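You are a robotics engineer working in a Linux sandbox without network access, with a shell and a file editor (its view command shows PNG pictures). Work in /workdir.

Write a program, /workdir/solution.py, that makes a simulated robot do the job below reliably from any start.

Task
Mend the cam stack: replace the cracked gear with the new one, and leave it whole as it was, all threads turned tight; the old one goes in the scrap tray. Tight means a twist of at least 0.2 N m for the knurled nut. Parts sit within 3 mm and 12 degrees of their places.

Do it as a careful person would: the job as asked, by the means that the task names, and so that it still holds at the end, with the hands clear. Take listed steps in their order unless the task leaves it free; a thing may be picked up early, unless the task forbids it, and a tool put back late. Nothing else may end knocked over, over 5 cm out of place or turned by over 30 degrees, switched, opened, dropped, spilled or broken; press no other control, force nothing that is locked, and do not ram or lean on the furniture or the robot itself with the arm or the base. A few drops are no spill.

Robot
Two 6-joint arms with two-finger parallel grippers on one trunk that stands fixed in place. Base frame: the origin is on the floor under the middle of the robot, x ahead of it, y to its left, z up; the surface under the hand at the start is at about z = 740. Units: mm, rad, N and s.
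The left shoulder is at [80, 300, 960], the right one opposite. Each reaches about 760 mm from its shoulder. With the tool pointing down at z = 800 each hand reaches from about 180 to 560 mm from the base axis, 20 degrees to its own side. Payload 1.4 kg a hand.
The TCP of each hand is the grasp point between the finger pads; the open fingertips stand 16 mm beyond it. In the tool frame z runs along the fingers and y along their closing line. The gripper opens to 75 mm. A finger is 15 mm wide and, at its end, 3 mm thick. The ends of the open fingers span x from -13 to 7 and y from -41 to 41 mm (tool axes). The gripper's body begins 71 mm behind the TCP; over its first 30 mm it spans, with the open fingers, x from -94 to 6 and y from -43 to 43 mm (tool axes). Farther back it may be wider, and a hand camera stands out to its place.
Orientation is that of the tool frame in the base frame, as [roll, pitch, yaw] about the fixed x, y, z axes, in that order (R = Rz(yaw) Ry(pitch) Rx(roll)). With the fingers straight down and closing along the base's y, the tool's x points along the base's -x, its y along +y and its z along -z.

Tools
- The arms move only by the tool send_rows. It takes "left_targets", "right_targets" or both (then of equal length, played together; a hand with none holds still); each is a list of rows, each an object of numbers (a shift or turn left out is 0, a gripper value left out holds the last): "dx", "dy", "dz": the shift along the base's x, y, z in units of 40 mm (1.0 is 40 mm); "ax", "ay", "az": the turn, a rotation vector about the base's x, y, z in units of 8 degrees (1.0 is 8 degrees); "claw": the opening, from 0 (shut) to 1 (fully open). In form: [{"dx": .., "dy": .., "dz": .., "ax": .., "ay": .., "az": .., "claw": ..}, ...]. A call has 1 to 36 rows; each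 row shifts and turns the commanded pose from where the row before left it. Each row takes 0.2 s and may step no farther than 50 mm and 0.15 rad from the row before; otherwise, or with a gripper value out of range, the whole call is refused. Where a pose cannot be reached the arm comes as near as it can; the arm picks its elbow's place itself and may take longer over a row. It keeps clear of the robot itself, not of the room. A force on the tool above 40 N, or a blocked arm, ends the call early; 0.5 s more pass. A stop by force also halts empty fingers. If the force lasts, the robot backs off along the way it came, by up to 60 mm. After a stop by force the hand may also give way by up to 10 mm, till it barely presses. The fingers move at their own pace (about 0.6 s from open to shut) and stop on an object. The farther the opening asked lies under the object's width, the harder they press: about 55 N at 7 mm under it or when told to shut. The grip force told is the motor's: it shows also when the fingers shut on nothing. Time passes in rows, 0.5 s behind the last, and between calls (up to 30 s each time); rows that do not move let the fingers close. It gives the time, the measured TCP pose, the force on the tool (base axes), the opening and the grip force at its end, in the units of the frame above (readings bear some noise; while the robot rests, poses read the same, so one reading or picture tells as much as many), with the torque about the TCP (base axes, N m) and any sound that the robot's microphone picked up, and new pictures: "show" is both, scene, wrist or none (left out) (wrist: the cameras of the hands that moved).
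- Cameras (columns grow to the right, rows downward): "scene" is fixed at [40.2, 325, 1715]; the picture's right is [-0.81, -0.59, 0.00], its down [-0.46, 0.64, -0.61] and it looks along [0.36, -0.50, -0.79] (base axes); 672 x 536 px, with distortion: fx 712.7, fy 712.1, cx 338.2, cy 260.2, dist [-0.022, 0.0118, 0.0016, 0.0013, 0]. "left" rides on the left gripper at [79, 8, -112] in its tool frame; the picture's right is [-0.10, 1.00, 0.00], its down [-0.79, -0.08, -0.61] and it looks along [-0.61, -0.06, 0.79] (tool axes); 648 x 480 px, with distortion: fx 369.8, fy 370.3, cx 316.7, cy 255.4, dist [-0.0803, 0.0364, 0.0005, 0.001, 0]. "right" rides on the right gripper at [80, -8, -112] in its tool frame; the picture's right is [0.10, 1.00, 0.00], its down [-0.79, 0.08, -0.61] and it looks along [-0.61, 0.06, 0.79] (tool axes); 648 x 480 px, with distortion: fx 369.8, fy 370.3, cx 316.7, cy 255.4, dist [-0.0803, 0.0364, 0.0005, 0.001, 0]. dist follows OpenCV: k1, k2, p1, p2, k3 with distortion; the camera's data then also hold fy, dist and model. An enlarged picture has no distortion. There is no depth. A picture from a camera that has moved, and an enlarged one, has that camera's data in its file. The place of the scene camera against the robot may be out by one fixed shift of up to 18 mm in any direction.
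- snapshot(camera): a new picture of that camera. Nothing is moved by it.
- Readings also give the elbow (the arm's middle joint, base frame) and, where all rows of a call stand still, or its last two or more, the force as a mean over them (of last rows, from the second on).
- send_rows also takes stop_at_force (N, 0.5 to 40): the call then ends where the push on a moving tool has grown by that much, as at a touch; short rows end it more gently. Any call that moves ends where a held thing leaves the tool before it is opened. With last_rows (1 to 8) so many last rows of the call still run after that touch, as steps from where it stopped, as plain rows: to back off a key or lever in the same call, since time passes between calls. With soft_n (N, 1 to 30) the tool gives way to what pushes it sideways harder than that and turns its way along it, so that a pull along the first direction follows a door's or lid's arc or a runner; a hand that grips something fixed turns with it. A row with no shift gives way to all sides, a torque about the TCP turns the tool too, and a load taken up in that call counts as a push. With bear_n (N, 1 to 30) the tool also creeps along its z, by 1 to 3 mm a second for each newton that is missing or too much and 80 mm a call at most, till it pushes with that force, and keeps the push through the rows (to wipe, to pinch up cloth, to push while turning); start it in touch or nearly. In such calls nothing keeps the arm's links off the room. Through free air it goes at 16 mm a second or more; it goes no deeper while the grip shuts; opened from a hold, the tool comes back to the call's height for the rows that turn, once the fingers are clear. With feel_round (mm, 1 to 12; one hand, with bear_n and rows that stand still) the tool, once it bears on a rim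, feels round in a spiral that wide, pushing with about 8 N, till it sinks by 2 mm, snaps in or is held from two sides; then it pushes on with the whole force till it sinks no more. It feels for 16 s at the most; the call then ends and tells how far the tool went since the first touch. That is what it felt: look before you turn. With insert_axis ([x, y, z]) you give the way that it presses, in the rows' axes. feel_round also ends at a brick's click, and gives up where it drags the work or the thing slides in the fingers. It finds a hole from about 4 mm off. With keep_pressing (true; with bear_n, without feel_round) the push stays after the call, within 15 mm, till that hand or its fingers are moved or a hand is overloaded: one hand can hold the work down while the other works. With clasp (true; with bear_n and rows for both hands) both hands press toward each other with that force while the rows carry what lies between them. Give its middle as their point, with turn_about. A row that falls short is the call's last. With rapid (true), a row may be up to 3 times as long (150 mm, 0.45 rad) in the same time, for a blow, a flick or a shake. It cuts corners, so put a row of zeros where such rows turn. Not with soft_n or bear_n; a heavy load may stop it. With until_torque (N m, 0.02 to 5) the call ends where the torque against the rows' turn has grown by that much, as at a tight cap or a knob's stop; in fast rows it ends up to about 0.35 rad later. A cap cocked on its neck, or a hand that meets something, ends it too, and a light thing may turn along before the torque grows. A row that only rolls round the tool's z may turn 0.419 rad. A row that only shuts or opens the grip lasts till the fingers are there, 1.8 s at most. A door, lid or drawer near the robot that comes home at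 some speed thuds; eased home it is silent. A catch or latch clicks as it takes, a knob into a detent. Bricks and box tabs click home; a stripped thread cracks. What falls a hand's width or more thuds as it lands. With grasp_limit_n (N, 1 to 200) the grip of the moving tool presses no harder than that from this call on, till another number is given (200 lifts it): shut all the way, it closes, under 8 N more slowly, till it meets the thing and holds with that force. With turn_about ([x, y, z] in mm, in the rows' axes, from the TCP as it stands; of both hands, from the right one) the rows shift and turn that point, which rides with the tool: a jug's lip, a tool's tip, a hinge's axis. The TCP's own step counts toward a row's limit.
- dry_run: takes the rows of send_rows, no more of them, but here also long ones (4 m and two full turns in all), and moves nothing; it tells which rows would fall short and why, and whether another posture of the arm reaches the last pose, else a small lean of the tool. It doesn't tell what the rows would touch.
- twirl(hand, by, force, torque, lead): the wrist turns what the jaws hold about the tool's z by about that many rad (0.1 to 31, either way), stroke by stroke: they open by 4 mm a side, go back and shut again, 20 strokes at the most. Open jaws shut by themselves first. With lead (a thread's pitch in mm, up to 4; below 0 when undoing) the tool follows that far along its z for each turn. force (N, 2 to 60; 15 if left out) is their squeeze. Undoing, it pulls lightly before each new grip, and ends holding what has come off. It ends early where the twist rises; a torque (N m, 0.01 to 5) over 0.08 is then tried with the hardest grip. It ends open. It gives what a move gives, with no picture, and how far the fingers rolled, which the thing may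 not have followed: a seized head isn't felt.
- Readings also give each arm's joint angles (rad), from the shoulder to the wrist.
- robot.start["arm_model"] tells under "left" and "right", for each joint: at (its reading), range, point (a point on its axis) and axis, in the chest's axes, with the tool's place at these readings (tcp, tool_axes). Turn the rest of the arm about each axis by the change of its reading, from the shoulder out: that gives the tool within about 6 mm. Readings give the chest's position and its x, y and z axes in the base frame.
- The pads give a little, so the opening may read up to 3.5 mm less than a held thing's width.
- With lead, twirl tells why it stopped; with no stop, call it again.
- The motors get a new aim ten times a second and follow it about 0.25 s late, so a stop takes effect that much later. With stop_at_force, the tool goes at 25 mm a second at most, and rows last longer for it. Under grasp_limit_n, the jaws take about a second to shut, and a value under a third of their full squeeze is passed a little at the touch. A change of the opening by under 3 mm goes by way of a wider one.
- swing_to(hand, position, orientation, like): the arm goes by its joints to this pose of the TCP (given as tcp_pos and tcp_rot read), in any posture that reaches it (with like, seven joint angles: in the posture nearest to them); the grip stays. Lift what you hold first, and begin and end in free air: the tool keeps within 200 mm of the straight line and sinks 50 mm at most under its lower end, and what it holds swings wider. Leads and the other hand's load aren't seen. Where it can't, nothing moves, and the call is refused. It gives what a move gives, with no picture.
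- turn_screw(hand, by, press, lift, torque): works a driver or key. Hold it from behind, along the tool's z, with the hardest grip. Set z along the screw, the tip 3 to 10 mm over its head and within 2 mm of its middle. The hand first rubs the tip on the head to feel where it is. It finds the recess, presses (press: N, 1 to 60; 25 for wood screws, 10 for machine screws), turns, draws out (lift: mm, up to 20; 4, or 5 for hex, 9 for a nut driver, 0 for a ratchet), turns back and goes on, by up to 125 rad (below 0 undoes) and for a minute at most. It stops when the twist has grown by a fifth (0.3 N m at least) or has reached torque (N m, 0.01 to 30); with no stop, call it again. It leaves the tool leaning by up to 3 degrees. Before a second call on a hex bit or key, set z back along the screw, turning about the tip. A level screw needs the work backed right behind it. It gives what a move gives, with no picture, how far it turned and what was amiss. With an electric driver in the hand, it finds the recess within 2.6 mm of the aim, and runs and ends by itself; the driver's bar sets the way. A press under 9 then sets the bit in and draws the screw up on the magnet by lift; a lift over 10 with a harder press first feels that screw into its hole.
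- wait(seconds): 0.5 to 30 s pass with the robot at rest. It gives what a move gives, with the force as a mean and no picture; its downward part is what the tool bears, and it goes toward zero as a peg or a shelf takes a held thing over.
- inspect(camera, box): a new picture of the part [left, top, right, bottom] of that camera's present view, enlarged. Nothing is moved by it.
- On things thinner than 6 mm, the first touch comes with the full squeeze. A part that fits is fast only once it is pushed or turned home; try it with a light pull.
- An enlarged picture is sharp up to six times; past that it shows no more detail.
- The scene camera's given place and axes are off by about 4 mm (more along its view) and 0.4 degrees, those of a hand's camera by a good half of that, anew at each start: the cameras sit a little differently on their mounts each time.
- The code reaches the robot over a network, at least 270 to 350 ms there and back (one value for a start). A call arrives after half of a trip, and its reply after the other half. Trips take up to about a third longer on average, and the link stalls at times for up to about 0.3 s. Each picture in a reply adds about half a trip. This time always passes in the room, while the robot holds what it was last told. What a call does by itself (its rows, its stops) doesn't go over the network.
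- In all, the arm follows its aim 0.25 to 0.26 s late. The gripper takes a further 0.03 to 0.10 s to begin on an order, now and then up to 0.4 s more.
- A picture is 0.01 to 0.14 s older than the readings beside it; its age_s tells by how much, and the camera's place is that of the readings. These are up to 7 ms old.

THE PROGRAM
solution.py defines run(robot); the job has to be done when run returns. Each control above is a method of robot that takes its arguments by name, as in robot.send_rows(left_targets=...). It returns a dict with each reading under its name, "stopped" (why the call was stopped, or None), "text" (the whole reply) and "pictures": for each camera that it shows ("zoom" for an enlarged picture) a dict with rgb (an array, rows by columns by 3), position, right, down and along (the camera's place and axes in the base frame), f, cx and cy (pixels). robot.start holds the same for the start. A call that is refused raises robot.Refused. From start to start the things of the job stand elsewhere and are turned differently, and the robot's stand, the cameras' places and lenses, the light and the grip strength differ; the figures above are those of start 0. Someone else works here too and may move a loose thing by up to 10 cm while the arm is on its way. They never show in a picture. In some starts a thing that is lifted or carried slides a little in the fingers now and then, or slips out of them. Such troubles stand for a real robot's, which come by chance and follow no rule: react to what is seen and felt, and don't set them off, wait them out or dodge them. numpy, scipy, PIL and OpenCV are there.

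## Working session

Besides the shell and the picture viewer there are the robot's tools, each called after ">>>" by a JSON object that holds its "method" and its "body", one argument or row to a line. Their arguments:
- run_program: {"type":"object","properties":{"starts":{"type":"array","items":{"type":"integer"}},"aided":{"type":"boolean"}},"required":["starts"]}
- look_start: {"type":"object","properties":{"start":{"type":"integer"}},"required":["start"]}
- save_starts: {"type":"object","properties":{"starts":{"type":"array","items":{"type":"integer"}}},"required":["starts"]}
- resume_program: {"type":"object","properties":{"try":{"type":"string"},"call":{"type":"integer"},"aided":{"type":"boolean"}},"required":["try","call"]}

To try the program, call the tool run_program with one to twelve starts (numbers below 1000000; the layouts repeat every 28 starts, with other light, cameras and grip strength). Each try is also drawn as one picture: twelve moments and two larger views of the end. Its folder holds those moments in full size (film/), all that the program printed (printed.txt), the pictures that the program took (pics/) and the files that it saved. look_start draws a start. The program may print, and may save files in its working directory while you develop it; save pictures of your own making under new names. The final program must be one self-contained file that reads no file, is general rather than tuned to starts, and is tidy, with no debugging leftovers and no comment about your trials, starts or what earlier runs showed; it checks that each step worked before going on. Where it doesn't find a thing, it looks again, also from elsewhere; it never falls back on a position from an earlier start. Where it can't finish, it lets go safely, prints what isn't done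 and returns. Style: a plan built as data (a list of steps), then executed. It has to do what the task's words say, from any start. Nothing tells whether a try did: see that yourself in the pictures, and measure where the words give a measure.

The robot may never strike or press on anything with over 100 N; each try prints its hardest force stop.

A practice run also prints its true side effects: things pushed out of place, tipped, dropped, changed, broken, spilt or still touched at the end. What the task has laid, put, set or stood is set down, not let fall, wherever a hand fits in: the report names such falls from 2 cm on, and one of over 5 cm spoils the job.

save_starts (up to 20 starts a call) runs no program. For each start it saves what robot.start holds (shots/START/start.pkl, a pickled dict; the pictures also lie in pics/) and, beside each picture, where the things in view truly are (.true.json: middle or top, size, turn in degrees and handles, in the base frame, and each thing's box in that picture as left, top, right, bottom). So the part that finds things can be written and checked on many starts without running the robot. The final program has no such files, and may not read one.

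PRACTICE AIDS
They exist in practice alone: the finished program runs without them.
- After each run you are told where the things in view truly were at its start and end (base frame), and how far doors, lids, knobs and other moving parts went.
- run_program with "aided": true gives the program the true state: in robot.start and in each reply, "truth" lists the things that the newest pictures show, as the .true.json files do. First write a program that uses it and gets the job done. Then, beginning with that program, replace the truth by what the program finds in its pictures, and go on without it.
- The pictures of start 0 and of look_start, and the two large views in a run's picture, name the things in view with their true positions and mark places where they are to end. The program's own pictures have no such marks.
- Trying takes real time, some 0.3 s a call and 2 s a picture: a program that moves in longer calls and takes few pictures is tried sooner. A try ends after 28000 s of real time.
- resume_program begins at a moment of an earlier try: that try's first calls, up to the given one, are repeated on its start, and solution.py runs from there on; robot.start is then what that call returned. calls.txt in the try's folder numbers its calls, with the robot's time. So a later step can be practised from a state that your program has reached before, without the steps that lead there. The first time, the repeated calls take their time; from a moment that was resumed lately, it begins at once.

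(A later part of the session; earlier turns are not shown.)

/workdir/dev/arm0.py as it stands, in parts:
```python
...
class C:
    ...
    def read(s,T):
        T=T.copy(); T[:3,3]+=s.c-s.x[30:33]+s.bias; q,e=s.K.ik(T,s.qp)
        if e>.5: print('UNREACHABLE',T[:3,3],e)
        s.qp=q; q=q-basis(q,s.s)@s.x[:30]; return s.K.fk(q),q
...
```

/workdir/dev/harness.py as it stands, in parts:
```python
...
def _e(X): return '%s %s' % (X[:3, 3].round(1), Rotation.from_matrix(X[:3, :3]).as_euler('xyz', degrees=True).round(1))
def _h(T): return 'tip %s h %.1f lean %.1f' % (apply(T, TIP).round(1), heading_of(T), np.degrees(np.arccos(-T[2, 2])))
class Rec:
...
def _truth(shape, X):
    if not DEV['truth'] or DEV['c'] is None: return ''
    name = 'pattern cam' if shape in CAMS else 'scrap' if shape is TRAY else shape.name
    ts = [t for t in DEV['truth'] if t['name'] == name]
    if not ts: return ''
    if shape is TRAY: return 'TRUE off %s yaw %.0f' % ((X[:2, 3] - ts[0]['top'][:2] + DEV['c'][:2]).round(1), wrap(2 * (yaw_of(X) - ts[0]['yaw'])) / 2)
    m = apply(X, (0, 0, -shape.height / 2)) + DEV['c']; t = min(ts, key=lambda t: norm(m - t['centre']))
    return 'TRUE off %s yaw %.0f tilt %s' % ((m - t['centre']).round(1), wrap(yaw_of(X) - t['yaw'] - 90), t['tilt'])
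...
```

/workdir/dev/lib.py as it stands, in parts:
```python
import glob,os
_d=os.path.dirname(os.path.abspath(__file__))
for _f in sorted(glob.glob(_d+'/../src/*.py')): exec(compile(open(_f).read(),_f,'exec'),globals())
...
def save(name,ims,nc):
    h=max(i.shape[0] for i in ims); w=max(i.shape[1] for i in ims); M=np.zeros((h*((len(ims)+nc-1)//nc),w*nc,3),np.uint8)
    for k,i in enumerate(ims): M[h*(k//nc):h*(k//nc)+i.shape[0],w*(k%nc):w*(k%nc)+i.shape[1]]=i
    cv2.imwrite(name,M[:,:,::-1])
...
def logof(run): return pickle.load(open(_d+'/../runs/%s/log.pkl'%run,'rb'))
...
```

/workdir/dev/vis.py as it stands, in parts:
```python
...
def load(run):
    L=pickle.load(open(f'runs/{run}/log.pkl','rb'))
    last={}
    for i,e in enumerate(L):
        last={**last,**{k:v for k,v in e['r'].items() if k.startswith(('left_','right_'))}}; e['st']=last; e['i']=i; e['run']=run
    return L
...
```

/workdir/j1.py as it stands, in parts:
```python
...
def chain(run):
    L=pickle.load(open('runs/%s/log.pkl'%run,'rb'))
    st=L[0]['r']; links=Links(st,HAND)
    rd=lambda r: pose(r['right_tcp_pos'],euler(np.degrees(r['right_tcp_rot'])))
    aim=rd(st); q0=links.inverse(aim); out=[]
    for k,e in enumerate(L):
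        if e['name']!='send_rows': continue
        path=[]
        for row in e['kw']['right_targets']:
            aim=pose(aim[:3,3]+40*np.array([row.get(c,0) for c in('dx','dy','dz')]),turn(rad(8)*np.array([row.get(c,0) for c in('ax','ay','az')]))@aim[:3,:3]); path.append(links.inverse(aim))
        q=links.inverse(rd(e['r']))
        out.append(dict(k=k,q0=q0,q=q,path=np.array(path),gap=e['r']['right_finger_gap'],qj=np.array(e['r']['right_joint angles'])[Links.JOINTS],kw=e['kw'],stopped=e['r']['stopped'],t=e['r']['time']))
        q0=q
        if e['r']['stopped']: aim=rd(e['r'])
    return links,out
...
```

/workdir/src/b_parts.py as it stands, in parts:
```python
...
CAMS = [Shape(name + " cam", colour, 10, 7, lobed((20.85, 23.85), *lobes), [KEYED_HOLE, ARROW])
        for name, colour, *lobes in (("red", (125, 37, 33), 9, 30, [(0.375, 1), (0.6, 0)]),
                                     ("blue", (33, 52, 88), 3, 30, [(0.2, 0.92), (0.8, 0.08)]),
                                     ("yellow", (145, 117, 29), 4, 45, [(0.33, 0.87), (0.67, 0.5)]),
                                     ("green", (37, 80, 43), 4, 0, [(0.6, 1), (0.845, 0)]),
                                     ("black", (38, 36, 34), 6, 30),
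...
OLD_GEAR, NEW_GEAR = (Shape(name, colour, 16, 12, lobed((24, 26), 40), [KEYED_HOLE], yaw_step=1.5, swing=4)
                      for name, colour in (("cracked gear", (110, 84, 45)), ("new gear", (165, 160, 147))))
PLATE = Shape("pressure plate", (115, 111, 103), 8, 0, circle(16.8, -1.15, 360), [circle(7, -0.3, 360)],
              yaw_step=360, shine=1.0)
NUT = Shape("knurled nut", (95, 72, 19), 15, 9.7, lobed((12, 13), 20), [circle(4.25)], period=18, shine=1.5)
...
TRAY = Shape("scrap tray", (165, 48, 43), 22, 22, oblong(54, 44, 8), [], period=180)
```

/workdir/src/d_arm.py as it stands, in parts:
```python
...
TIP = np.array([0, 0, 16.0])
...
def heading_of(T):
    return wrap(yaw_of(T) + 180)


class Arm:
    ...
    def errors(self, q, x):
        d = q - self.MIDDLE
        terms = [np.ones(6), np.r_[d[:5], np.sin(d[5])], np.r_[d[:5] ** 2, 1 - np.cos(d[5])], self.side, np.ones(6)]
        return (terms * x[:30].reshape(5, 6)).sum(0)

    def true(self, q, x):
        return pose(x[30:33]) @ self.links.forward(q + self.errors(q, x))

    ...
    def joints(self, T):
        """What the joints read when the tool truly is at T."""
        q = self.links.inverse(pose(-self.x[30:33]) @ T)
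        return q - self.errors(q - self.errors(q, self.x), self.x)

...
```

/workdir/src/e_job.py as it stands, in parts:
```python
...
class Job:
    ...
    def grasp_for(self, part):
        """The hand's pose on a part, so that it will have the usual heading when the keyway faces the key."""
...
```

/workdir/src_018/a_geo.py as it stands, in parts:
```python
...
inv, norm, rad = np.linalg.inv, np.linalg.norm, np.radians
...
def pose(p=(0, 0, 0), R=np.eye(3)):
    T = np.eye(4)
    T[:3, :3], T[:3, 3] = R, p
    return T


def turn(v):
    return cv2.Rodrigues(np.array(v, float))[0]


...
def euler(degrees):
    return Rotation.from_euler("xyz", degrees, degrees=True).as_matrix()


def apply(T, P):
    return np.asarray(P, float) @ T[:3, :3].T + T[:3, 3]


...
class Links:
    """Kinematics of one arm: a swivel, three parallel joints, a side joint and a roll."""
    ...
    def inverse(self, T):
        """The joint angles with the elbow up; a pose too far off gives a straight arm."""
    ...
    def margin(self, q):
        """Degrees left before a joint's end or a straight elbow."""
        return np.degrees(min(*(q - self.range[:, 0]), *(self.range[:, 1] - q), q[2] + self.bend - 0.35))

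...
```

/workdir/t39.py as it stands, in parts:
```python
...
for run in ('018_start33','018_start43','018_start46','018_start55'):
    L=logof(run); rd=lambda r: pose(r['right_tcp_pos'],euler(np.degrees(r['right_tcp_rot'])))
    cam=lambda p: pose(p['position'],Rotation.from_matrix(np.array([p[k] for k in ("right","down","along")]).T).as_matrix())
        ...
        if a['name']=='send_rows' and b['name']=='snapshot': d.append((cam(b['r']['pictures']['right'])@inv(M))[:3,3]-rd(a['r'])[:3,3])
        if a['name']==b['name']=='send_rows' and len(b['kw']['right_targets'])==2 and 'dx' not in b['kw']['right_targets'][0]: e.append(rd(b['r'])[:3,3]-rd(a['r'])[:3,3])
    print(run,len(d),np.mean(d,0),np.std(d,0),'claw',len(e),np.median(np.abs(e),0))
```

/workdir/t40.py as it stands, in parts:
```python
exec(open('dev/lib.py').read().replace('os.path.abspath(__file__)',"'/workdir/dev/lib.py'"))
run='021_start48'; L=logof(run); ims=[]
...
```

```bash
cd /workdir && sed -n 215,262p runs/022_start77/out.txt | cut -c1-200; python3 - <<'E'
exec(open('dev/lib.py').read().replace('os.path.abspath(__file__)',"'/workdir/dev/lib.py'"))
L=logof('022_start77')
ims=[cv2.imread('runs/022_start77/i%04d.png'%k)[:,:,::-1] for k in (122,125,128,132,142,145)]
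save('/tmp/a.png',ims,3)
for k in range(118,146):
    t=L[k]['r'].get('truth') or []
    print(k,[(np.round(x['centre']).tolist(),x['yaw'],x['tilt']) for x in t if x['name']=='pattern cam' and x['centre'][2]>820])
E
```

```text
  114 t222 send n6   -> tip [ -97.5 -104.1  870.9] h -44.5 lean 10.4 lead [-0.8 -1.3  2.8] gap 45.6 F [4. 2. 0.] Mz 0.06 
  115 t224 send n5   -> tip [ -98.4 -106.7  789. ] h -45.0 lean 10.4 lead [-0.8 -1.  -0.2] gap 45.6 F [-0. -0.  1.] Mz -0.02 
  116 look
     orange cam held spot 0.71 n 338 share 0.90 [-100.  -106.   795.6] [ 0.   0.1 -2.1] d [ 0. -0.  0.] TRUE off [ 0.   1.  -0.4] yaw -0 tilt 0
       learn base y [-0.2 -0.1 -0.1] [-0.1  0.1] n 88 share 0.94 tip moved [ 0.1  0.2 -0. ] 
     free [-119.  -93.] True
  117 t226 send n3   -> tip [-116.9  -95.7  786.9] h -45.0 lean 10.1 lead [-0.5  0.4  2.8] gap 45.6 F [ 0.  1. -0.] Mz 0.00 
  118 t228 send n2   -> tip [-118.1  -95.   769.2] h -45.3 lean 10.6 lead [-1.6  0.6 -1.1] gap 45.6 F [-0. -1.  0.] Mz 0.05 
  119 t229 send n5   -> tip [-118.   -93.7  742.5] h -44.8 lean 10.9 lead [-1.6  0.7 -1. ] gap 45.6 F [ 1. -0.  4.] Mz 0.00 
  120 t231 send n2 claw 63  -> tip [-118.5  -94.1  741.7] h -44.6 lean 10.7 lead [-1.2  1.2 -0.2] gap 62.7 F [-1. -0.  1.] Mz 0.00 
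  121 t232 send n4   -> tip [-116.3  -93.5  783.7] h -44.7 lean 10.8 lead [1.  2.3 4.2] gap 62.7 F [-2. -0. -0.] Mz 0.01 
  122 look
       learn base y [0.5 0.6 0.1] [-0.1  0.1] n 81 share 0.90 tip moved [-0.4 -0.4 -0.3] 
       learn y [ 0.5 -0.7 -0.1] [ 0.1 -0. ] n 367 share 0.87 tip moved [-0.  0.  0.] 
     orange cam rest spot 0.83 n 367 share 0.87 [-119.1  -93.4  750. ] [ 0.  -0.  -2.1] d [ 0.4 -0.7 -0. ] TRUE off [-0.1  1.6 -0. ] yaw -0 tilt 0
=== 8 set cam 5 aside  call 122 t 232 wall 359
  123 t236 send n9   -> tip [  1.5  -2.8 886.1] h -35.7 lean 10.3 lead [-0.6  1.6  0.5] gap 62.7 F [ 2.  0. -0.] Mz -0.04 
  124 t237 send n3   -> tip [  1.8  -0.3 854.8] h -35.0 lean 10.2 lead [-3.   1.5 -1.8] gap 62.7 F [0. 0. 0.] Mz 0.00 
  125 look
       learn base y [-0.5  0.5  0.6] [ 0.  -0.1] n 118 share 0.95 tip moved [ 0.3 -0.4 -0.3] 
       learn y [ 0.   0.5 -0.2] [ 0.3 -0.1] n 226 share 0.80 tip moved [ 0.  -0.1  0.2] 
     black cam thr spot 0.76 n 226 share 0.80 [ -0.    0.3 839.9] [ 0.1 -0.   9.3] d [-0.   0.3 -0.1] TRUE off [-0.   0.3 -0.1] yaw 0 tilt 0
  126 t240 send n4   -> tip [ -0.9   1.2 833.8] h -34.8 lean 9.8 lead [-2.5  1.3 -1.5] gap 62.7 F [-4. -1. -0.] Mz 0.01 
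  127 t241 send n2 claw 0 {'grasp_limit_n': 35} -> tip [ -1.    1.2 831.4] h -34.7 lean 9.7 lead [-2.3  1.2  0.8] gap 44.9 F [-1. -2.  0.] Mz 0.01 
  128 look
       learn base y [-0.8  0.4  0.7] [ 0.3 -0.1] n 136 share 0.96 tip moved [ 0.4 -0.3 -0.2] 
       learn y [-0.6  1.  -0.1] [-0.1  0.2] n 161 share 0.76 tip moved [ 0.1 -0.2  0.3] 
     black cam thr spot 0.52 n 161 share 0.76 [ -0.3   0.5 839.8] [-0.   0.   8.1] d [-0.3  0.5 -0.2] TRUE off [-0.3  0.5 -0.2] yaw 0 tilt 0
  129 t244 send n8   -> tip [ -0.7   1.  883.9] h -34.7 lean 9.7 lead [-1.4  1.8  7.5] gap 44.9 F [-0. -0. -2.] Mz -0.03 
  130 t247 send n7   -> tip [ -45.9 -192.3  870.6] h -45.1 lean 9.5 lead [-0.3  1.6  3.1] gap 44.9 F [2. 1. 1.] Mz -0.03 
  131 t248 send n5   -> tip [ -45.3 -191.7  789.2] h -44.9 lean 9.8 lead [-1.7  2.  -1. ] gap 44.9 F [ 1. -0.  0.] Mz 0.00 
  132 look
     black cam held spot 0.73 n 275 share 0.84 [ -44.7 -192.2  797.8] [-0.6 -0.2 -2.5] d [ 0.1 -0.1 -0. ] TRUE off [-0.7  0.8 -0.2] yaw 0 tilt 0
     free [ -68. -178.] True
  133 t250 send n3   -> tip [ -68.5 -180.1  786.7] h -44.9 lean 9.1 lead [-0.2  1.2  3.1] gap 44.9 F [ 2. -0. -0.] Mz 0.01 
  134 t252 send n2   -> tip [ -68.4 -177.3  767.6] h -45.0 lean 9.6 lead [-2.   0.7 -1.1] gap 44.9 F [-0. -0.  1.] Mz 0.03 
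  135 t254 send n5   -> tip [ -70.1 -177.9  741.1] h -44.7 lean 9.0 lead [-0.8  1.1 -1.4] gap 44.9 F [-1.  0.  3.] Mz -0.02 
  136 t255 send n2   -> tip [ -69.8 -177.9  741.1] h -44.8 lean 9.0 lead [ 0.6  1.1 -1.8] gap 44.9 F [1. 1. 2.] Mz 0.02 
  137 t256 send n2 claw 63  -> tip [ -65.1 -175.2  741.7] h -45.4 lean 9.2 lead [-3.9 -1.8 -2.4] gap 62.9 F [1. 0. 2.] Mz 0.01 
  138 t258 send n4   -> tip [ -68.3 -179.   779.8] h -45.0 lean 9.8 lead [-0.3 -0.7  4.3] gap 63.0 F [-0.  0. -1.] Mz 0.00 
  139 look
       learn base y [-0.7 -1.1 -0.9] [-0.3  0.1] n 42 share 0.98 tip moved [0.5 0.9 0.6] 
       learn y [0.6 0.5 0. ] [-0.5 -0.4] n 350 share 0.87 tip moved [-0. -0. -0.] 
     black cam rest spot 0.82 n 350 share 0.87 [ -68.6 -177.7  750. ] [-0.1 -0.1 -2.5] d [0.6 0.5 0. ] TRUE off [ 0.4 -0.7  0. ] yaw 0 tilt 0
=== 9 set cam 4 aside  call 139 t 258 wall 394
  140 t261 send n10   -> tip [ -2.3  -0.2 883.8] h -34.9 lean 10.2 lead [ 2.7 -0.7  2.3] gap 63.0 F [-2. -2. -0.] Mz 0.02 
  141 t263 send n3   -> tip [ -0.7  -0.5 841.1] h -34.8 lean 9.6 lead [-0.1 -1.5  0. ] gap 63.0 F [ 0. -0.  0.] Mz -0.04 
  142 look
118 [([464.0, -80.0, 825.0], -81.0, 0), ([464.0, -80.0, 835.0], -81.0, 0)]
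119 [([464.0, -80.0, 825.0], -81.0, 0), ([464.0, -80.0, 835.0], -81.0, 0)]
120 [([464.0, -80.0, 825.0], -81.0, 0), ([464.0, -80.0, 835.0], -81.0, 0)]
121 [([464.0, -80.0, 825.0], -81.0, 0), ([464.0, -80.0, 835.0], -81.0, 0)]
122 [([464.0, -80.0, 825.0], -81.0, 0), ([464.0, -80.0, 835.0], -81.0, 0)]
123 [([464.0, -80.0, 825.0], -81.0, 0), ([464.0, -80.0, 835.0], -81.0, 0)]
124 [([464.0, -80.0, 825.0], -81.0, 0), ([464.0, -80.0, 835.0], -81.0, 0)]
125 [([464.0, -80.0, 825.0], -81.0, 0), ([464.0, -80.0, 835.0], -81.0, 0)]
126 [([464.0, -80.0, 825.0], -81.0, 0), ([464.0, -80.0, 835.0], -81.0, 0)]
127 [([464.0, -80.0, 825.0], -82.0, 0), ([464.0, -80.0, 835.0], -82.0, 0)]
128 [([464.0, -80.0, 825.0], -82.0, 0), ([464.0, -80.0, 835.0], -82.0, 0)]
129 [([464.0, -80.0, 877.0], -82.0, 0), ([464.0, -80.0, 887.0], -82.0, 0)]
130 [([464.0, -80.0, 852.0], 174.0, 10), ([418.0, -273.0, 874.0], -93.0, 1)]
131 [([464.0, -80.0, 852.0], 174.0, 10)]
132 [([464.0, -80.0, 852.0], 174.0, 10)]
133 [([464.0, -80.0, 852.0], 174.0, 10)]
134 [([464.0, -80.0, 852.0], 174.0, 10)]
135 [([464.0, -80.0, 852.0], 174.0, 10)]
136 [([464.0, -80.0, 852.0], 174.0, 10)]
137 [([464.0, -80.0, 852.0], 174.0, 10)]
138 [([464.0, -80.0, 852.0], 174.0, 10)]
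139 [([464.0, -80.0, 852.0], 174.0, 10)]
140 [([464.0, -80.0, 852.0], 174.0, 10)]
141 [([464.0, -80.0, 852.0], 174.0, 10)]
142 [([464.0, -80.0, 852.0], 174.0, 10)]
143 [([464.0, -80.0, 852.0], 174.0, 10)]
144 [([464.0, -80.0, 852.0], 174.0, 10)]
145 [([464.0, -80.0, 852.0], 174.0, 10)]
```

View /tmp/a.png

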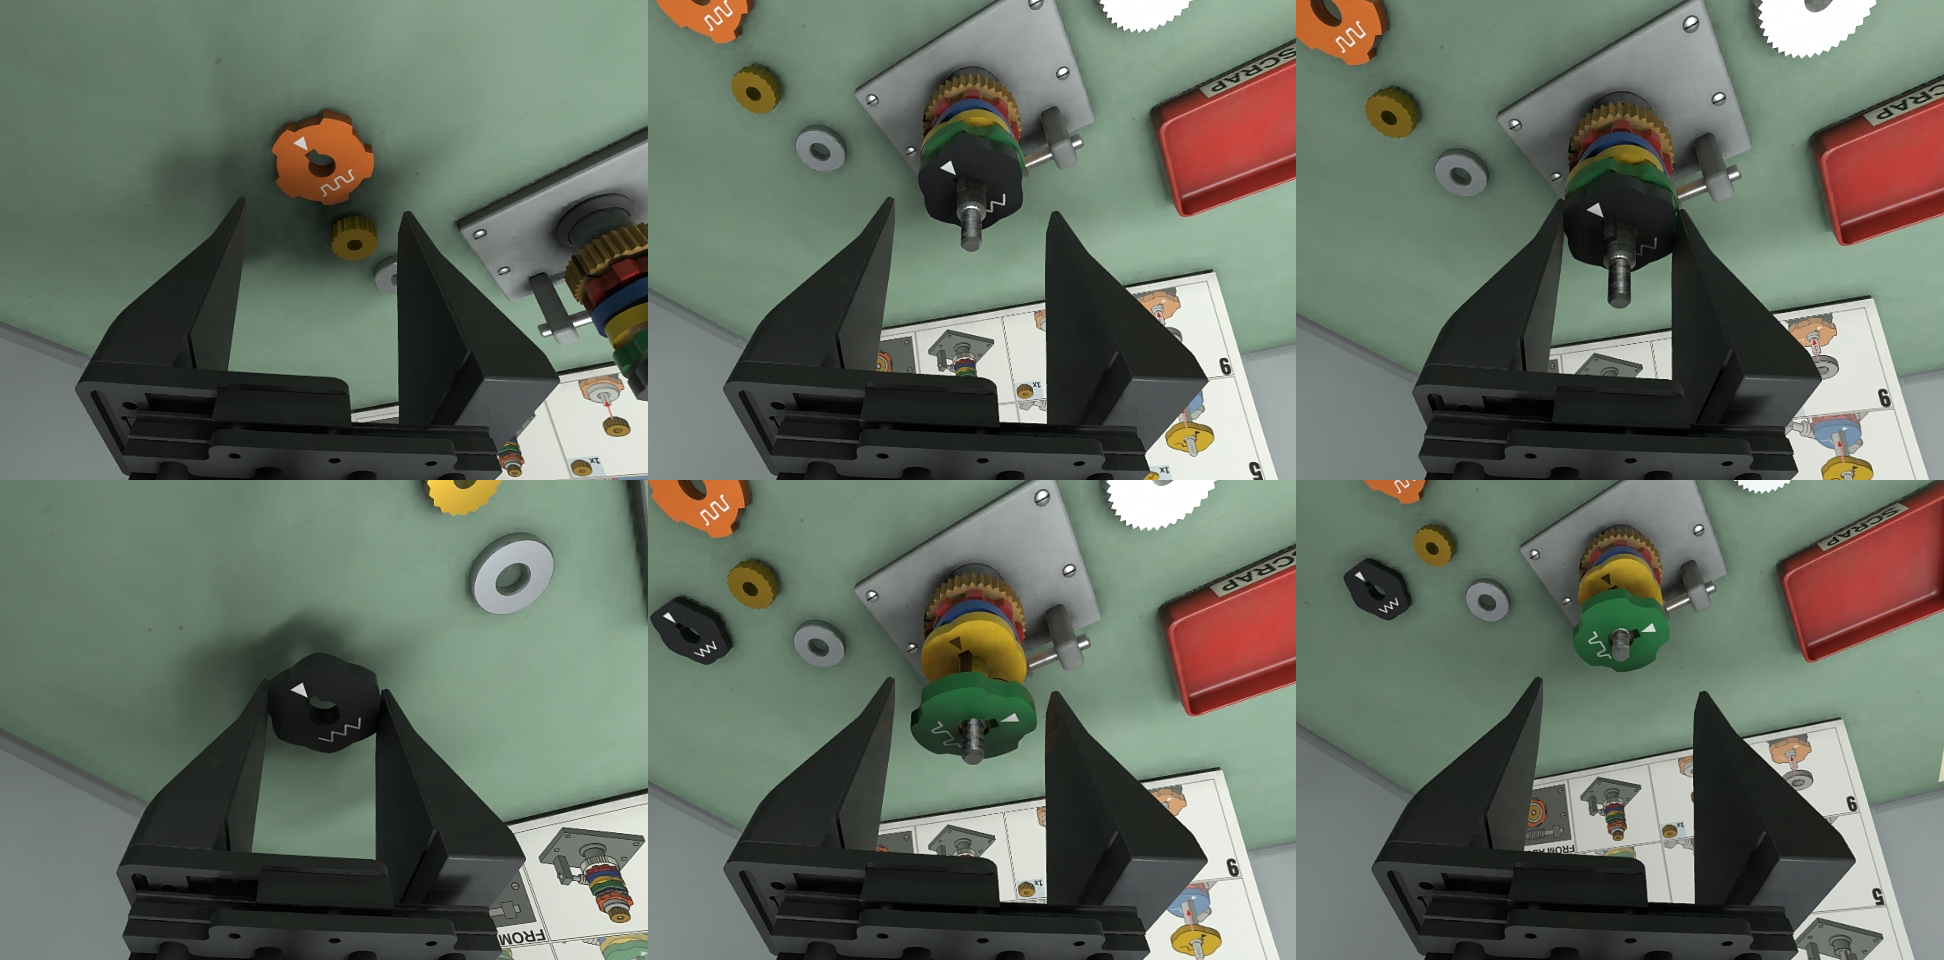

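```bash
cd /workdir && python3 - <<'E'
exec(open('dev/lib.py').read().replace('os.path.abspath(__file__)',"'/workdir/dev/lib.py'"))
L=logof('022_start78')
st=L[0]['r']; lk=Links(st,'right'); print(np.degrees(lk.range).T, np.degrees(lk.bend))
for k in range(288,299):
    r=L[k]['r']
    if 'right_joint angles' in r:
        q=np.array(r['right_joint angles'])[Links.JOINTS]
        print(k,np.degrees(q),lk.margin(q), r['right_tcp_pos'], [ {a:round(b,3) for a,b in x.items()} for x in L[k]['kw'].get('right_targets',[])][:1], r.get('text','')[:150].replace('\n',' | '))
E
grep -n "=== 14" -A42 runs/022_start78/out.txt | cut -c1-200
```

```text
[[-148.  -88.    2.  -88.    2. -118.]
 [ 173.  118.  175.   88.  178.  118.]] -13.760910353570376
288 [ 12.72  64.52  44.81  49.62  76.32 -33.58] 10.990866396081191 [605.1, -161.1, 810.9] [{'dx': 0.061, 'dy': -0.051, 'dz': -0.5, 'ax': 0.033, 'ay': -0.11, 'az': -0.008}] time: 503.2 | left_tcp_pos: [299.7, 339.5, 1029.7] | left_tcp_rot: [3.138, -0.017, 3.135] | left_ft_force: [0.0, 1.0, 0.1] | left_torque: [0.0, -0.01, -0.01] | 
290 [ 12.78  65.49  43.37  51.28  76.32 -33.58] 9.558471908254132 [601.8, -160.5, 807.8] [{'dx': 0.041, 'dy': 0.079, 'dz': -0.004, 'ax': -0.028, 'ay': 0.074, 'az': 0.005}] time: 505.4 | left_tcp_pos: [299.7, 339.5, 1029.7] | left_tcp_rot: [3.138, -0.017, 3.135] | left_ft_force: [-0.1, -0.5, 0.3] | left_torque: [-0.02, -0.01, 0.0
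291 [ 12.89  64.97  44.52  50.08  76.6  -33.29] 10.704387498515779 [602.3, -160.9, 807.4] [{'dx': 0.084, 'dy': -0.002, 'dz': 0.171, 'ax': 0.035, 'ay': -0.192, 'az': -0.027}] time: 506.6 | left_tcp_pos: [299.7, 339.5, 1029.7] | left_tcp_rot: [3.138, -0.017, 3.135] | left_ft_force: [0.1, 0.3, 0.1] | left_torque: [-0.02, 0.02, 0.02] | 
293 [ 12.89  73.28  35.98  52.88  76.6  -33.69] 2.1673163510665114 [605.5, -159.7, 770.6] [{'dx': 0.005, 'dy': 0.003, 'dz': -0.174, 'ax': -0.019, 'ay': 0.062, 'az': 0.009}] time: 509.6 | left_tcp_pos: [299.7, 339.5, 1029.7] | left_tcp_rot: [3.138, -0.017, 3.135] | left_ft_force: [0.2, -0.4, 0.9] | left_torque: [0.0, 0.0, -0.03] | l
294 [ 13.01  73.22  36.21  52.71  76.72 -33.29] 2.396499469118841 [605.4, -159.2, 770.3] [{'dx': 0.022, 'dy': 0.035, 'dz': 0.097, 'ax': 0.039, 'ay': -0.03, 'az': -0.046}] time: 510.9 | left_tcp_pos: [299.7, 339.5, 1029.7] | left_tcp_rot: [3.138, -0.017, 3.135] | left_ft_force: [-0.7, 0.2, 0.8] | left_torque: [0.03, 0.02, 0.0] | l
295 [ 13.01  73.11  36.78  52.08  76.49 -33.4 ] 2.9694572642496646 [605.1, -159.0, 769.0] [{'dx': -0.001, 'dy': 0.022, 'dz': 0.002, 'ax': 0.019, 'ay': -0.004, 'az': 0.041}] time: 512.1 | left_tcp_pos: [299.7, 339.5, 1029.7] | left_tcp_rot: [3.138, -0.017, 3.135] | left_ft_force: [-0.1, 0.0, 1.1] | left_torque: [-0.02, 0.01, 0.0] | 
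296 [ 13.01  73.11  36.78  52.08  76.6  -33.4 ] 2.9694572642496646 [604.9, -158.9, 768.7] [{'dx': -0.003, 'dy': 0.009, 'dz': -0.003, 'ax': 0.001, 'ay': -0.0, 'az': 0.014}] time: 513.4 | left_tcp_pos: [299.7, 339.5, 1029.7] | left_tcp_rot: [3.138, -0.017, 3.135] | left_ft_force: [0.8, 0.2, 0.4] | left_torque: [-0.01, 0.0, 0.0] | le
297 [ 13.12  73.22  36.5   52.6   76.6  -33.52] 2.682978366684253 [604.1, -158.3, 769.2] [{'dx': -0.002, 'dy': 0.008, 'dz': 0.0, 'ax': 0.002, 'ay': -0.001, 'az': 0.011}] time: 514.7 | left_tcp_pos: [299.7, 339.5, 1029.7] | left_tcp_rot: [3.138, -0.017, 3.135] | left_ft_force: [0.2, 0.5, -0.4] | left_torque: [0.05, 0.06, -0.01]
298 [ 13.12  72.82  36.73  52.6   76.6  -33.58] 2.912161484736582 [604.6, -158.3, 771.6] [{'claw': 0.0}] time: 516.5 | left_tcp_pos: [299.7, 339.5, 1029.7] | left_tcp_rot: [3.138, -0.017, 3.135] | left_ft_force: [-0.6, 0.3, -0.9] | left_mean force: [-0.02, -0.06,
430:=== 14 fit the new gear  call 239 t 425 wall 598
431-  240 t430 send n13   -> tip [135.3  28.  818.4] h 60.8 lean 24.0 lead [ 0.7 -1.3 -3.7] gap 66.6 F [-2. -1.  0.] Mz 0.00 
432-  241 t431 send n3   -> tip [136.5  27.  791.1] h 61.0 lean 24.4 lead [-1.  -2.3 -6.1] gap 66.6 F [-4. -1.  1.] Mz 0.01 
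433-  242 look
434-       learn base y [0.1 0.2 0.2] [0.1 0.3] n 31 share 0.72 tip moved [-0.1 -0.1 -0.2] 
435-       learn y [-0.4  0.1 -2.7] [0.9 0.3] n 385 share 0.85 tip moved [ 0.2 -0.9  1.2] 
436-     new gear rest spot 0.72 n 385 share 0.85 [135.1  23.5 755.9] [  0.2   0.1 122.2] d [-0.4 -2.6 -0.1] TRUE off [ 0.  -2.5 -0.1] yaw 0 tilt 0
437-  243 t434 send n6   -> tip [138.7  23.3 753.7] h 55.5 lean 22.4 lead [-1.2 -2.4 -4.5] gap 66.6 F [-3. -1. -0.] Mz 0.02 
438-  244 t435 send n3   -> tip [140.6  23.7 756.6] h 55.0 lean 22.3 lead [-0.5 -1.4  1.3] gap 66.6 F [-1. -1. -0.] Mz -0.02 
439-  245 t436 send n2   -> tip [139.9  24.4 755.1] h 55.1 lean 22.5 lead [ 0.1 -0.9  2.8] gap 66.6 F [ 3. -0. -1.] Mz 0.01 
440-  246 t438 send n2   -> tip [139.5  24.4 755.2] h 55.4 lean 22.5 lead [-1.2 -0.7 -2. ] gap 66.6 F [1. 0. 0.] Mz -0.03 
441-  247 t439 send n2   -> tip [139.2  25.2 753.8] h 54.8 lean 22.1 lead [-1.7 -1.8 -2.8] gap 66.6 F [-0. -1.  0.] Mz 0.06 
442-  248 t441 send n2 claw 0 {'grasp_limit_n': 35} -> tip [138.   24.9 753.4] h 54.7 lean 22.0 lead [-0.7 -1.6 -2.6] gap 51.1 F [-3. -1. -0.] Mz 0.01 
443-  249 look
444-       learn base y [0.3 0.8 1.1] [0.1 0.3] n 33 share 0.77 tip moved [-0.4  0.2 -1.3] 
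445-       learn y [ 0.3 -1.9 -2.5] [ 0.6 -0. ] n 273 share 0.73 tip moved [ 0.3 -1.1  1.3] 
446-     new gear rest spot 0.42 n 273 share 0.73 [135.9  22.5 755.8] [  0.5   0.1 122.6] d [ 0.9 -1.1 -0.1] TRUE off [-0.1 -1.6 -0.2] yaw -0 tilt 0
447-fit the new gear: the fingers came to the wrong height on the new gear
448-  250 t443 send n2 claw 68  -> tip [138.4  24.2 753.4] h 55.0 lean 22.2 lead [-1.2 -1.6 -2.6] gap 67.8 F [-2. -0. -1.] Mz -0.03 
449-  251 t445 send n4   -> tip [135.5  23.8 786.7] h 55.4 lean 23.2 lead [ 0.3 -1.1  3.3] gap 67.8 F [-5. -1. -0.] Mz 0.01 
450-  252 t446 send n2   -> tip [138.6  24.7 792.3] h 55.9 lean 24.2 lead [ 1.  -1.8  5.4] gap 67.8 F [ 7.  1. -2.] Mz -0.02 
451-  253 look
452-       learn base y [-0.1 -0.3 -0.3] [0.  0.5] n 27 share 0.72 tip moved [0.1 0.4 0.4] 
453-       learn y [-0.3 -0.6 -0.4] [-0.2  0. ] n 373 share 0.83 tip moved [ 0.  -0.1  0. ] 
454-     new gear rest spot 0.85 n 373 share 0.83 [136.5  22.2 755.7] [  0.4   0.2 122.4] d [ 0.6 -0.2 -0. ] TRUE off [ 0.5 -1.8 -0.3] yaw -1 tilt 0
455-  254 t449 send n7   -> tip [142.1  24.6 757.3] h 55.7 lean 22.4 lead [-0.9 -3.7 -2.3] gap 67.8 F [-9. -2.  0.] Mz -0.04 
456-  255 t451 send n2   -> tip [141.7  24.3 756.9] h 55.4 lean 22.2 lead [-1.5 -3.3 -3.4] gap 67.8 F [-3. -0.  0.] Mz -0.03 
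457-  256 t452 send n2   -> tip [142.9  24.7 759.8] h 55.3 lean 22.3 lead [-0.8 -4.5 -1.9] gap 67.8 F [ 5.  2. -0.] Mz -0.01 
458-  257 t453 send n2   -> tip [141.   23.4 754.3] h 55.3 lean 22.3 lead [ 1.1 -3.   3.7] gap 67.8 F [-7. -2. -0.] Mz -0.04 
459-  258 t454 send n2   -> tip [143.2  23.8 759.8] h 55.1 lean 22.6 lead [-0.8 -3.9 -1.8] gap 67.8 F [-2. -0. -0.] Mz -0.01 
460-  259 t456 send n2 claw 0 {'grasp_limit_n': 35} -> tip [142.6  23.3 757.5] h 55.1 lean 22.5 lead [-0.4 -3.4  0.4] gap 50.8 F [2. 1. 0.] Mz 0.00 
461-  260 look
462-       learn base y [0.1 0.6 0.8] [-0.  -0.1] n 31 share 0.78 tip moved [-0.2 -0.  -0.9] 
463-       learn y [-2.7 -2.9 -1.6] [ 0.2 -0.1] n 317 share 0.78 tip moved [ 0.2 -0.5  0.7] 
464-     new gear rest spot 0.53 n 317 share 0.78 [140.   20.1 755.6] [  0.4   0.1 123.2] d [ 3.5 -2.1 -0.1] TRUE off [-0.1 -1.9 -0.4] yaw 0 tilt 0
465-fit the new gear: the fingers came to the wrong height on the new gear
466-  261 t459 send n2 claw 68  -> tip [142.5  22.7 757.6] h 55.2 lean 22.4 lead [-0.2 -3.6  0.1] gap 67.8 F [-1. -0. -1.] Mz -0.01 
467-  262 t460 send n5   -> tip [142.5  23.7 787.7] h 65.8 lean 26.9 lead [-2.8 -3.1  2.2] gap 67.8 F [ 2.  0. -0.] Mz -0.01 
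468-  263 t462 send n2   -> tip [145.   21.4 795.3] h 66.8 lean 28.1 lead [-0.6 -3.   2.8] gap 67.8 F [2. 0. 0.] Mz -0.01 
469-  264 look
470-       learn base y [ 0.  -0.2 -0.3] [-0.3 -0.3] n 32 share 0.74 tip moved [-0.2  1.   0.2] 
471-       learn y [ 1.2 -0.7 -1.3] [0.  0.2] n 357 share 0.81 tip moved [ 0.1 -0.3  0.3] 
472-     new gear rest spot 0.83 n 357 share 0.81 [139.6  20.3 755.6] [  0.5   0.3 123.3] d [-0.4  0.2 -0.1] TRUE off [-0.5 -1.7 -0.4] yaw 0 tilt 0
```

```bash
cd /workdir && cat > dev/st.py <<'E'
exec(open('/workdir/dev/lib.py').read().replace('os.path.abspath(__file__)',"'/workdir/dev/lib.py'"))
import io,zlib,base64
SHAPES = {s.name: s for s in (*CAMS, OLD_GEAR, NEW_GEAR, PLATE, NUT, TRAY)}
def state(run,k):
    l=[x for x in open('/workdir/runs/%s/state.txt'%run) if x.startswith('%d '%k)][-1].split()[2]
    class U(pickle.Unpickler):
        def persistent_load(s, n): return None if n == 'robot' else SHAPES.get(n) or globals()[n]
    return U(io.BytesIO(zlib.decompress(base64.b64decode(l)))).load()[0]
def hh(T): return 'tip %s h %.1f lean %.1f' % (apply(T, TIP).round(1), heading_of(T), np.degrees(np.arccos(-T[2, 2])))
E
python3 - <<'E'
exec(open('dev/st.py').read())
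job=state('022_start78',25); arm=job.arm
job.new.lost=False
print(job.new.X)
T=job.grasp_for(job.new); print(hh(T)); q=arm.joints(T); print(np.degrees(q), arm.links.margin(q), hh(arm.true(q,arm.x)))
print(np.degrees(arm.errors(q,arm.x)))
L=logof('022_start78')
for k in (294,295,296):
    r=L[k]['r']; q=np.array(r['right_joint angles'])[Links.JOINTS]
    read=pose(r['right_tcp_pos'],euler(np.degrees(r['right_tcp_rot'])))
    print(np.degrees(q),np.degrees(arm.links.inverse(read)), hh(arm.true(arm.links.inverse(read),arm.x)))
E
```

```text
[[ -0.57  -0.82   0.   142.53]
 [  0.82  -0.57   0.    19.64]
 [ -0.     0.     1.   755.91]
 [  0.     0.     0.     1.  ]]
tip [142.5  19.6 749.4] h 45.0 lean 21.8
[ 12.68  72.66  38.98  50.64  78.14 -28.67] 5.164827772263014 tip [142.5  19.6 749.4] h 45.0 lean 21.8
[-0.01 -0.42  0.34 -0.92  0.48 -1.79]
[ 13.01  73.22  36.21  52.71  76.72 -33.29] [ 12.96  73.24  36.19  52.67  76.67 -33.32] tip [146.  25. 757.] h 50.4 lean 22.7
[ 13.01  73.11  36.78  52.08  76.49 -33.4 ] [ 12.97  72.97  37.03  52.    76.59 -33.35] tip [145.7  25.2 755.8] h 50.5 lean 22.8
[ 13.01  73.11  36.78  52.08  76.6  -33.4 ] [ 12.98  72.9   37.26  51.85  76.6  -33.34] tip [145.5  25.3 755.5] h 50.5 lean 22.8
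```

```bash
cd /workdir && python3 - <<'E'
exec(open('dev/st.py').read())
job=state('022_start78',14); arm=job.arm; aim=arm.aim.copy()
arm2=state('022_start78',25).arm
L=logof('022_start78')
for k in range(240,300):
    e=L[k]
    if e['name']!='send_rows': continue
    for r in e['kw']['right_targets']:
        aim=pose(aim[:3,3]+40*np.array([r.get(a,0) for a in('dx','dy','dz')]),turn(rad(8)*np.array([r.get(a,0) for a in('ax','ay','az')]))@aim[:3,:3])
    r=e['r']; read=pose(r['right_tcp_pos'],euler(np.degrees(r['right_tcp_rot'])))
    qa,qr=arm.links.inverse(aim),arm.links.inverse(read)
    print(k,np.degrees(qa),np.degrees(qa-qr),hh(arm2.true(qa,arm2.x)), (aim[:3,3]-read[:3,3]).round(1))
E
```

```text
240 [ 12.7   63.99  41.32  56.87  73.   -43.53] [-0.31 -0.34  1.57 -1.44 -0.59 -0.37] tip [135.8  25.9 815.9] h 61.4 lean 24.8 [ 0.7 -1.3 -3.7]
241 [ 12.36  64.49  47.2   50.4   72.42 -43.93] [-0.35 -0.68  2.8  -2.3  -0.52 -0.32] tip [135.7  24.  786.4] h 61.5 lean 25.2 [-1.  -2.3 -6.1]
243 [ 12.66  71.13  42.03  50.5   74.65 -38.73] [-0.18 -1.06  3.19 -2.43  0.17  0.32] tip [136.8  23.  749.5] h 55.6 lean 22.7 [-1.2 -2.4 -4.5]
244 [ 12.86  70.17  42.05  50.49  75.06 -38.23] [-0.11 -2.45  4.74 -3.28  0.12  0.2 ] tip [139.5  24.7 758.3] h 55.5 lean 23.1 [-0.5 -1.4  1.3]
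245 [ 12.96  70.17  42.05  50.49  74.91 -38.67] [-0.09 -1.65  2.77 -1.81 -0.05 -0.22] tip [139.5  25.8 758.4] h 56.1 lean 23.2 [ 0.1 -0.9  2.8]
246 [ 12.97  70.69  42.02  50.5   74.81 -38.78] [-0.04 -1.11  2.71 -1.91 -0.03 -0.06] tip [137.8  25.9 753.7] h 56.1 lean 22.9 [-1.2 -0.7 -2. ]
247 [ 13.    70.93  42.02  50.5   74.97 -38.32] [-0.18 -1.43  3.56 -2.41 -0.14 -0.18] tip [136.7  25.6 751.3] h 55.5 lean 22.6 [-1.7 -1.8 -2.8]
248 [ 13.    70.93  42.02  50.5   74.97 -38.32] [-0.18 -1.23  3.13 -2.32 -0.15 -0.26] tip [136.7  25.6 751.3] h 55.5 lean 22.6 [-0.7 -1.6 -2.6]
250 [ 13.    70.93  42.02  50.5   74.97 -38.32] [-0.17 -1.18  3.   -2.1  -0.13 -0.17] tip [136.7  25.6 751.3] h 55.5 lean 22.6 [-1.2 -1.6 -2.6]
251 [ 13.01  64.81  45.51  51.41  74.93 -38.5 ] [-0.13 -1.72  2.77 -1.93 -0.1  -0.19] tip [135.4  25.5 790.4] h 56.2 lean 24.0 [ 0.3 -1.1  3.3]
252 [ 12.85  63.12  47.37  49.54  74.74 -38.75] [-0.22 -2.18  3.26 -2.33 -0.13 -0.29] tip [139.6  25.3 798.4] h 56.9 lean 25.5 [ 1.  -1.8  5.4]
254 [ 12.68  71.64  39.76  51.84  75.19 -39.03] [-0.32 -1.25  3.06 -2.    0.07 -0.17] tip [141.   22.3 755.1] h 56.0 lean 22.7 [-0.9 -3.7 -2.3]
255 [ 12.53  71.79  39.78  51.84  74.87 -38.51] [-0.38 -1.73  4.31 -2.94 -0.21  0.16] tip [140.2  21.9 753.6] h 55.3 lean 22.7 [-1.5 -3.3 -3.4]
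256 [ 12.41  71.32  39.78  51.84  74.8  -38.46] [-0.53 -2.32  5.19 -3.49 -0.34  0.  ] tip [142.   21.4 758.1] h 55.2 lean 23.1 [-0.8 -4.5 -1.9]
257 [ 12.27  71.32  39.78  51.84  74.67 -38.89] [-0.38 -1.88  3.06 -2.01 -0.23 -0.16] tip [142.5  20.3 758.2] h 55.6 lean 23.2 [ 1.1 -3.   3.7]
258 [ 12.31  71.33  39.74  51.84  74.99 -38.54] [-0.37 -1.84  4.15 -2.76 -0.02 -0.13] tip [142.6  19.8 758.2] h 55.2 lean 23.0 [-0.8 -3.9 -1.8]
259 [ 12.31  71.33  39.74  51.84  74.99 -38.54] [-0.33 -1.87  3.72 -2.4  -0.   -0.07] tip [142.6  19.8 758.2] h 55.2 lean 23.0 [-0.4 -3.4  0.4]
261 [ 12.31  71.33  39.74  51.84  74.99 -38.54] [-0.36 -1.86  3.79 -2.51 -0.05 -0.1 ] tip [142.6  19.8 758.2] h 55.2 lean 23.0 [-0.2 -3.6  0.1]
262 [ 10.95  65.04  45.59  51.76  68.46 -49.39] [-0.42 -2.22  3.98 -2.05 -0.6  -0.42] tip [140.   20.9 790.3] h 66.2 lean 27.7 [-2.8 -3.1  2.2]
263 [ 10.49  63.35  47.45  49.88  67.86 -49.98] [-0.49 -1.84  3.16 -2.02 -0.71 -0.23] tip [145.   18.8 798.7] h 67.2 lean 29.2 [-0.6 -3.   2.8]
265 [ 12.6   64.89  45.59  50.07  76.64 -33.7 ] [-0.07 -1.45  3.23 -2.15  0.11 -0.2 ] tip [139.9  19.7 789.8] h 50.9 lean 24.0 [-1.6 -1.5 -1.4]
266 [ 12.81  63.18  47.46  48.19  76.75 -34.15] [-0.2  -2.41  3.85 -2.93 -0.14 -0.37] tip [143.7  22.1 798. ] h 52.1 lean 25.4 [ 1.3 -1.5  5.1]
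268 [ 11.24  65.06  45.67  51.61  68.55 -49.43] [-0.34 -1.46  3.37 -2.06 -0.27 -0.16] tip [139.6  23.4 789.8] h 66.6 lean 27.7 [-2.2 -3.1 -2. ]
269 [ 10.61  63.48  47.52  49.7   68.29 -49.68] [-0.37 -1.76  2.76 -2.18 -0.33  0.  ] tip [144.9  18.8 797.1] h 67.0 lean 28.9 [ 1.5 -2.4  4.2]
271 [ 12.65  64.91  45.55  50.02  76.63 -33.61] [-0.11 -1.29  3.12 -2.1   0.17  0.44] tip [140.1  20.4 789.9] h 50.8 lean 24.1 [-1.9 -1.7 -2.4]
272 [ 12.81  63.49  47.41  48.13  76.8  -33.11] [-0.13 -1.43  2.07 -1.63  0.19  0.24] tip [142.7  22.4 795.3] h 50.8 lean 25.2 [ 1.2 -1.4  3.9]
274 [ 12.83  72.36  39.58  50.73  76.89 -33.75] [-0.2  -1.75  4.33 -2.99  0.1  -0.18] tip [141.9  21.7 749.5] h 50.6 lean 22.1 [-1.3 -2.7 -3.4]
275 [ 12.67  71.51  39.59  50.6   76.5  -33.83] [-0.09 -1.9   2.88 -1.98 -0.12 -0.18] tip [145.5  22.1 757.8] h 50.8 lean 23.1 [ 1.3 -0.4  4.8]
276 [ 12.74  71.53  39.56  50.61  76.54 -33.86] [-0.17 -2.25  4.48 -3.01 -0.11 -0.19] tip [145.4  22.7 757.8] h 50.9 lean 23.1 [-0.4 -1.6  0.7]
277 [ 12.7   71.51  39.59  50.6   76.52 -33.87] [-0.18 -2.07  4.13 -2.72 -0.07 -0.25] tip [145.4  22.3 757.8] h 50.8 lean 23.1 [-0.5 -1.9  0.6]
278 [ 12.68  71.52  39.56  50.61  76.63 -33.91] [-0.17 -2.07  4.71 -3.09 -0.08 -0.31] tip [145.7  21.8 757.8] h 50.9 lean 23.1 [-1.6 -2.  -2.1]
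279 [ 12.68  71.52  39.56  50.61  76.63 -33.91] [-0.36 -2.27  5.3  -3.67 -0.02 -0.18] tip [145.7  21.8 757.8] h 50.9 lean 23.1 [-0.8 -3.8 -2.8]
280 [ 12.68  71.52  39.56  50.61  76.63 -33.91] [-0.17 -2.04  4.08 -2.78  0.12 -0.04] tip [145.7  21.8 757.8] h 50.9 lean 23.1 [-0.2 -2.1  0.5]
282 [ 18.22  54.7   56.43  42.77 109.5   34.88] [ 0.13 -1.25  1.84 -1.16  0.87  0.29] tip [143.   21.9 838.7] h -19.9 lean 33.0 [-0.9 -1.4  3.3]
283 [ 18.22  54.7   56.43  42.77 109.5   34.88] [ 0.13 -1.26  1.92 -1.2   0.59 -0.05] tip [143.   21.9 838.7] h -19.9 lean 33.0 [-1.3 -1.   2.9]
284 [ 18.45  54.97  61.46  36.94 110.1   34.71] [ 0.08 -0.73  1.74 -1.2   0.79 -0.14] tip [141.8  21.8 816. ] h -19.7 lean 33.8 [-1.7 -2.2 -0.9]
286 [ 12.96  63.6   37.15  59.29  76.32 -33.4 ] [-0.3  -1.82  4.39 -2.83 -0.4  -0.22] tip [139.5  24.5 838.1] h 51.0 lean 24.6 [-1.1 -2.1 -3.4]
287 [ 12.96  63.6   37.15  59.29  76.32 -33.4 ] [-0.36 -1.81  3.8  -2.34 -0.27 -0.25] tip [139.5  24.5 838.1] h 51.0 lean 24.6 [-0.7 -3.  -0.9]
288 [ 12.38  62.68  48.41  47.22  76.04 -33.78] [-0.32 -1.86  3.65 -2.36 -0.28 -0.12] tip [144.9  20.5 798.9] h 51.4 lean 26.2 [-1.7 -2.8  0.5]
290 [ 12.72  64.54  46.46  49.27  76.42 -33.51] [-0.11 -0.94  3.08 -1.95  0.11  0.11] tip [139.6  21.7 789.4] h 50.9 lean 24.4 [-3.3 -2.1 -5.6]
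291 [ 12.66  62.97  48.27  47.45  76.53 -33.39] [-0.19 -1.99  3.71 -2.69 -0.1  -0.1 ] tip [143.3  21.7 796.5] h 51.1 lean 25.7 [-0.4 -1.8  1.6]
293 [ 12.76  71.36  40.69  49.84  76.64 -33.79] [-0.15 -2.06  4.95 -3.22  0.04 -0.13] tip [143.8  22.2 754.2] h 50.8 lean 22.9 [-2.4 -2.3 -3.3]
294 [ 12.82  70.95  40.68  49.83  76.53 -33.29] [-0.15 -2.29  4.49 -2.84 -0.14  0.03] tip [144.7  23.6 758.1] h 50.4 lean 23.3 [-1.4 -1.4  0.9]
295 [ 12.85  70.96  40.66  49.84  76.31 -33.53] [-0.12 -2.01  3.63 -2.17 -0.28 -0.18] tip [144.7  24.6 758.2] h 50.7 lean 23.4 [-1.2 -0.7  2.2]
296 [ 12.89  70.97  40.66  49.84  76.28 -33.6 ] [-0.1  -1.92  3.4  -2.02 -0.32 -0.26] tip [144.5  24.9 758.1] h 50.8 lean 23.4 [-1.1 -0.5  2.4]
297 [ 12.92  70.97  40.66  49.84  76.25 -33.66] [-0.15 -2.06  3.84 -2.56 -0.3  -0.12] tip [144.5  25.3 758.1] h 50.9 lean 23.5 [-0.4 -0.7  1.9]
298 [ 12.92  70.97  40.66  49.84  76.25 -33.66] [-0.14 -1.86  3.96 -2.75 -0.3  -0.04] tip [144.5  25.3 758.1] h 50.9 lean 23.5 [-0.9 -0.7 -0.5]
```

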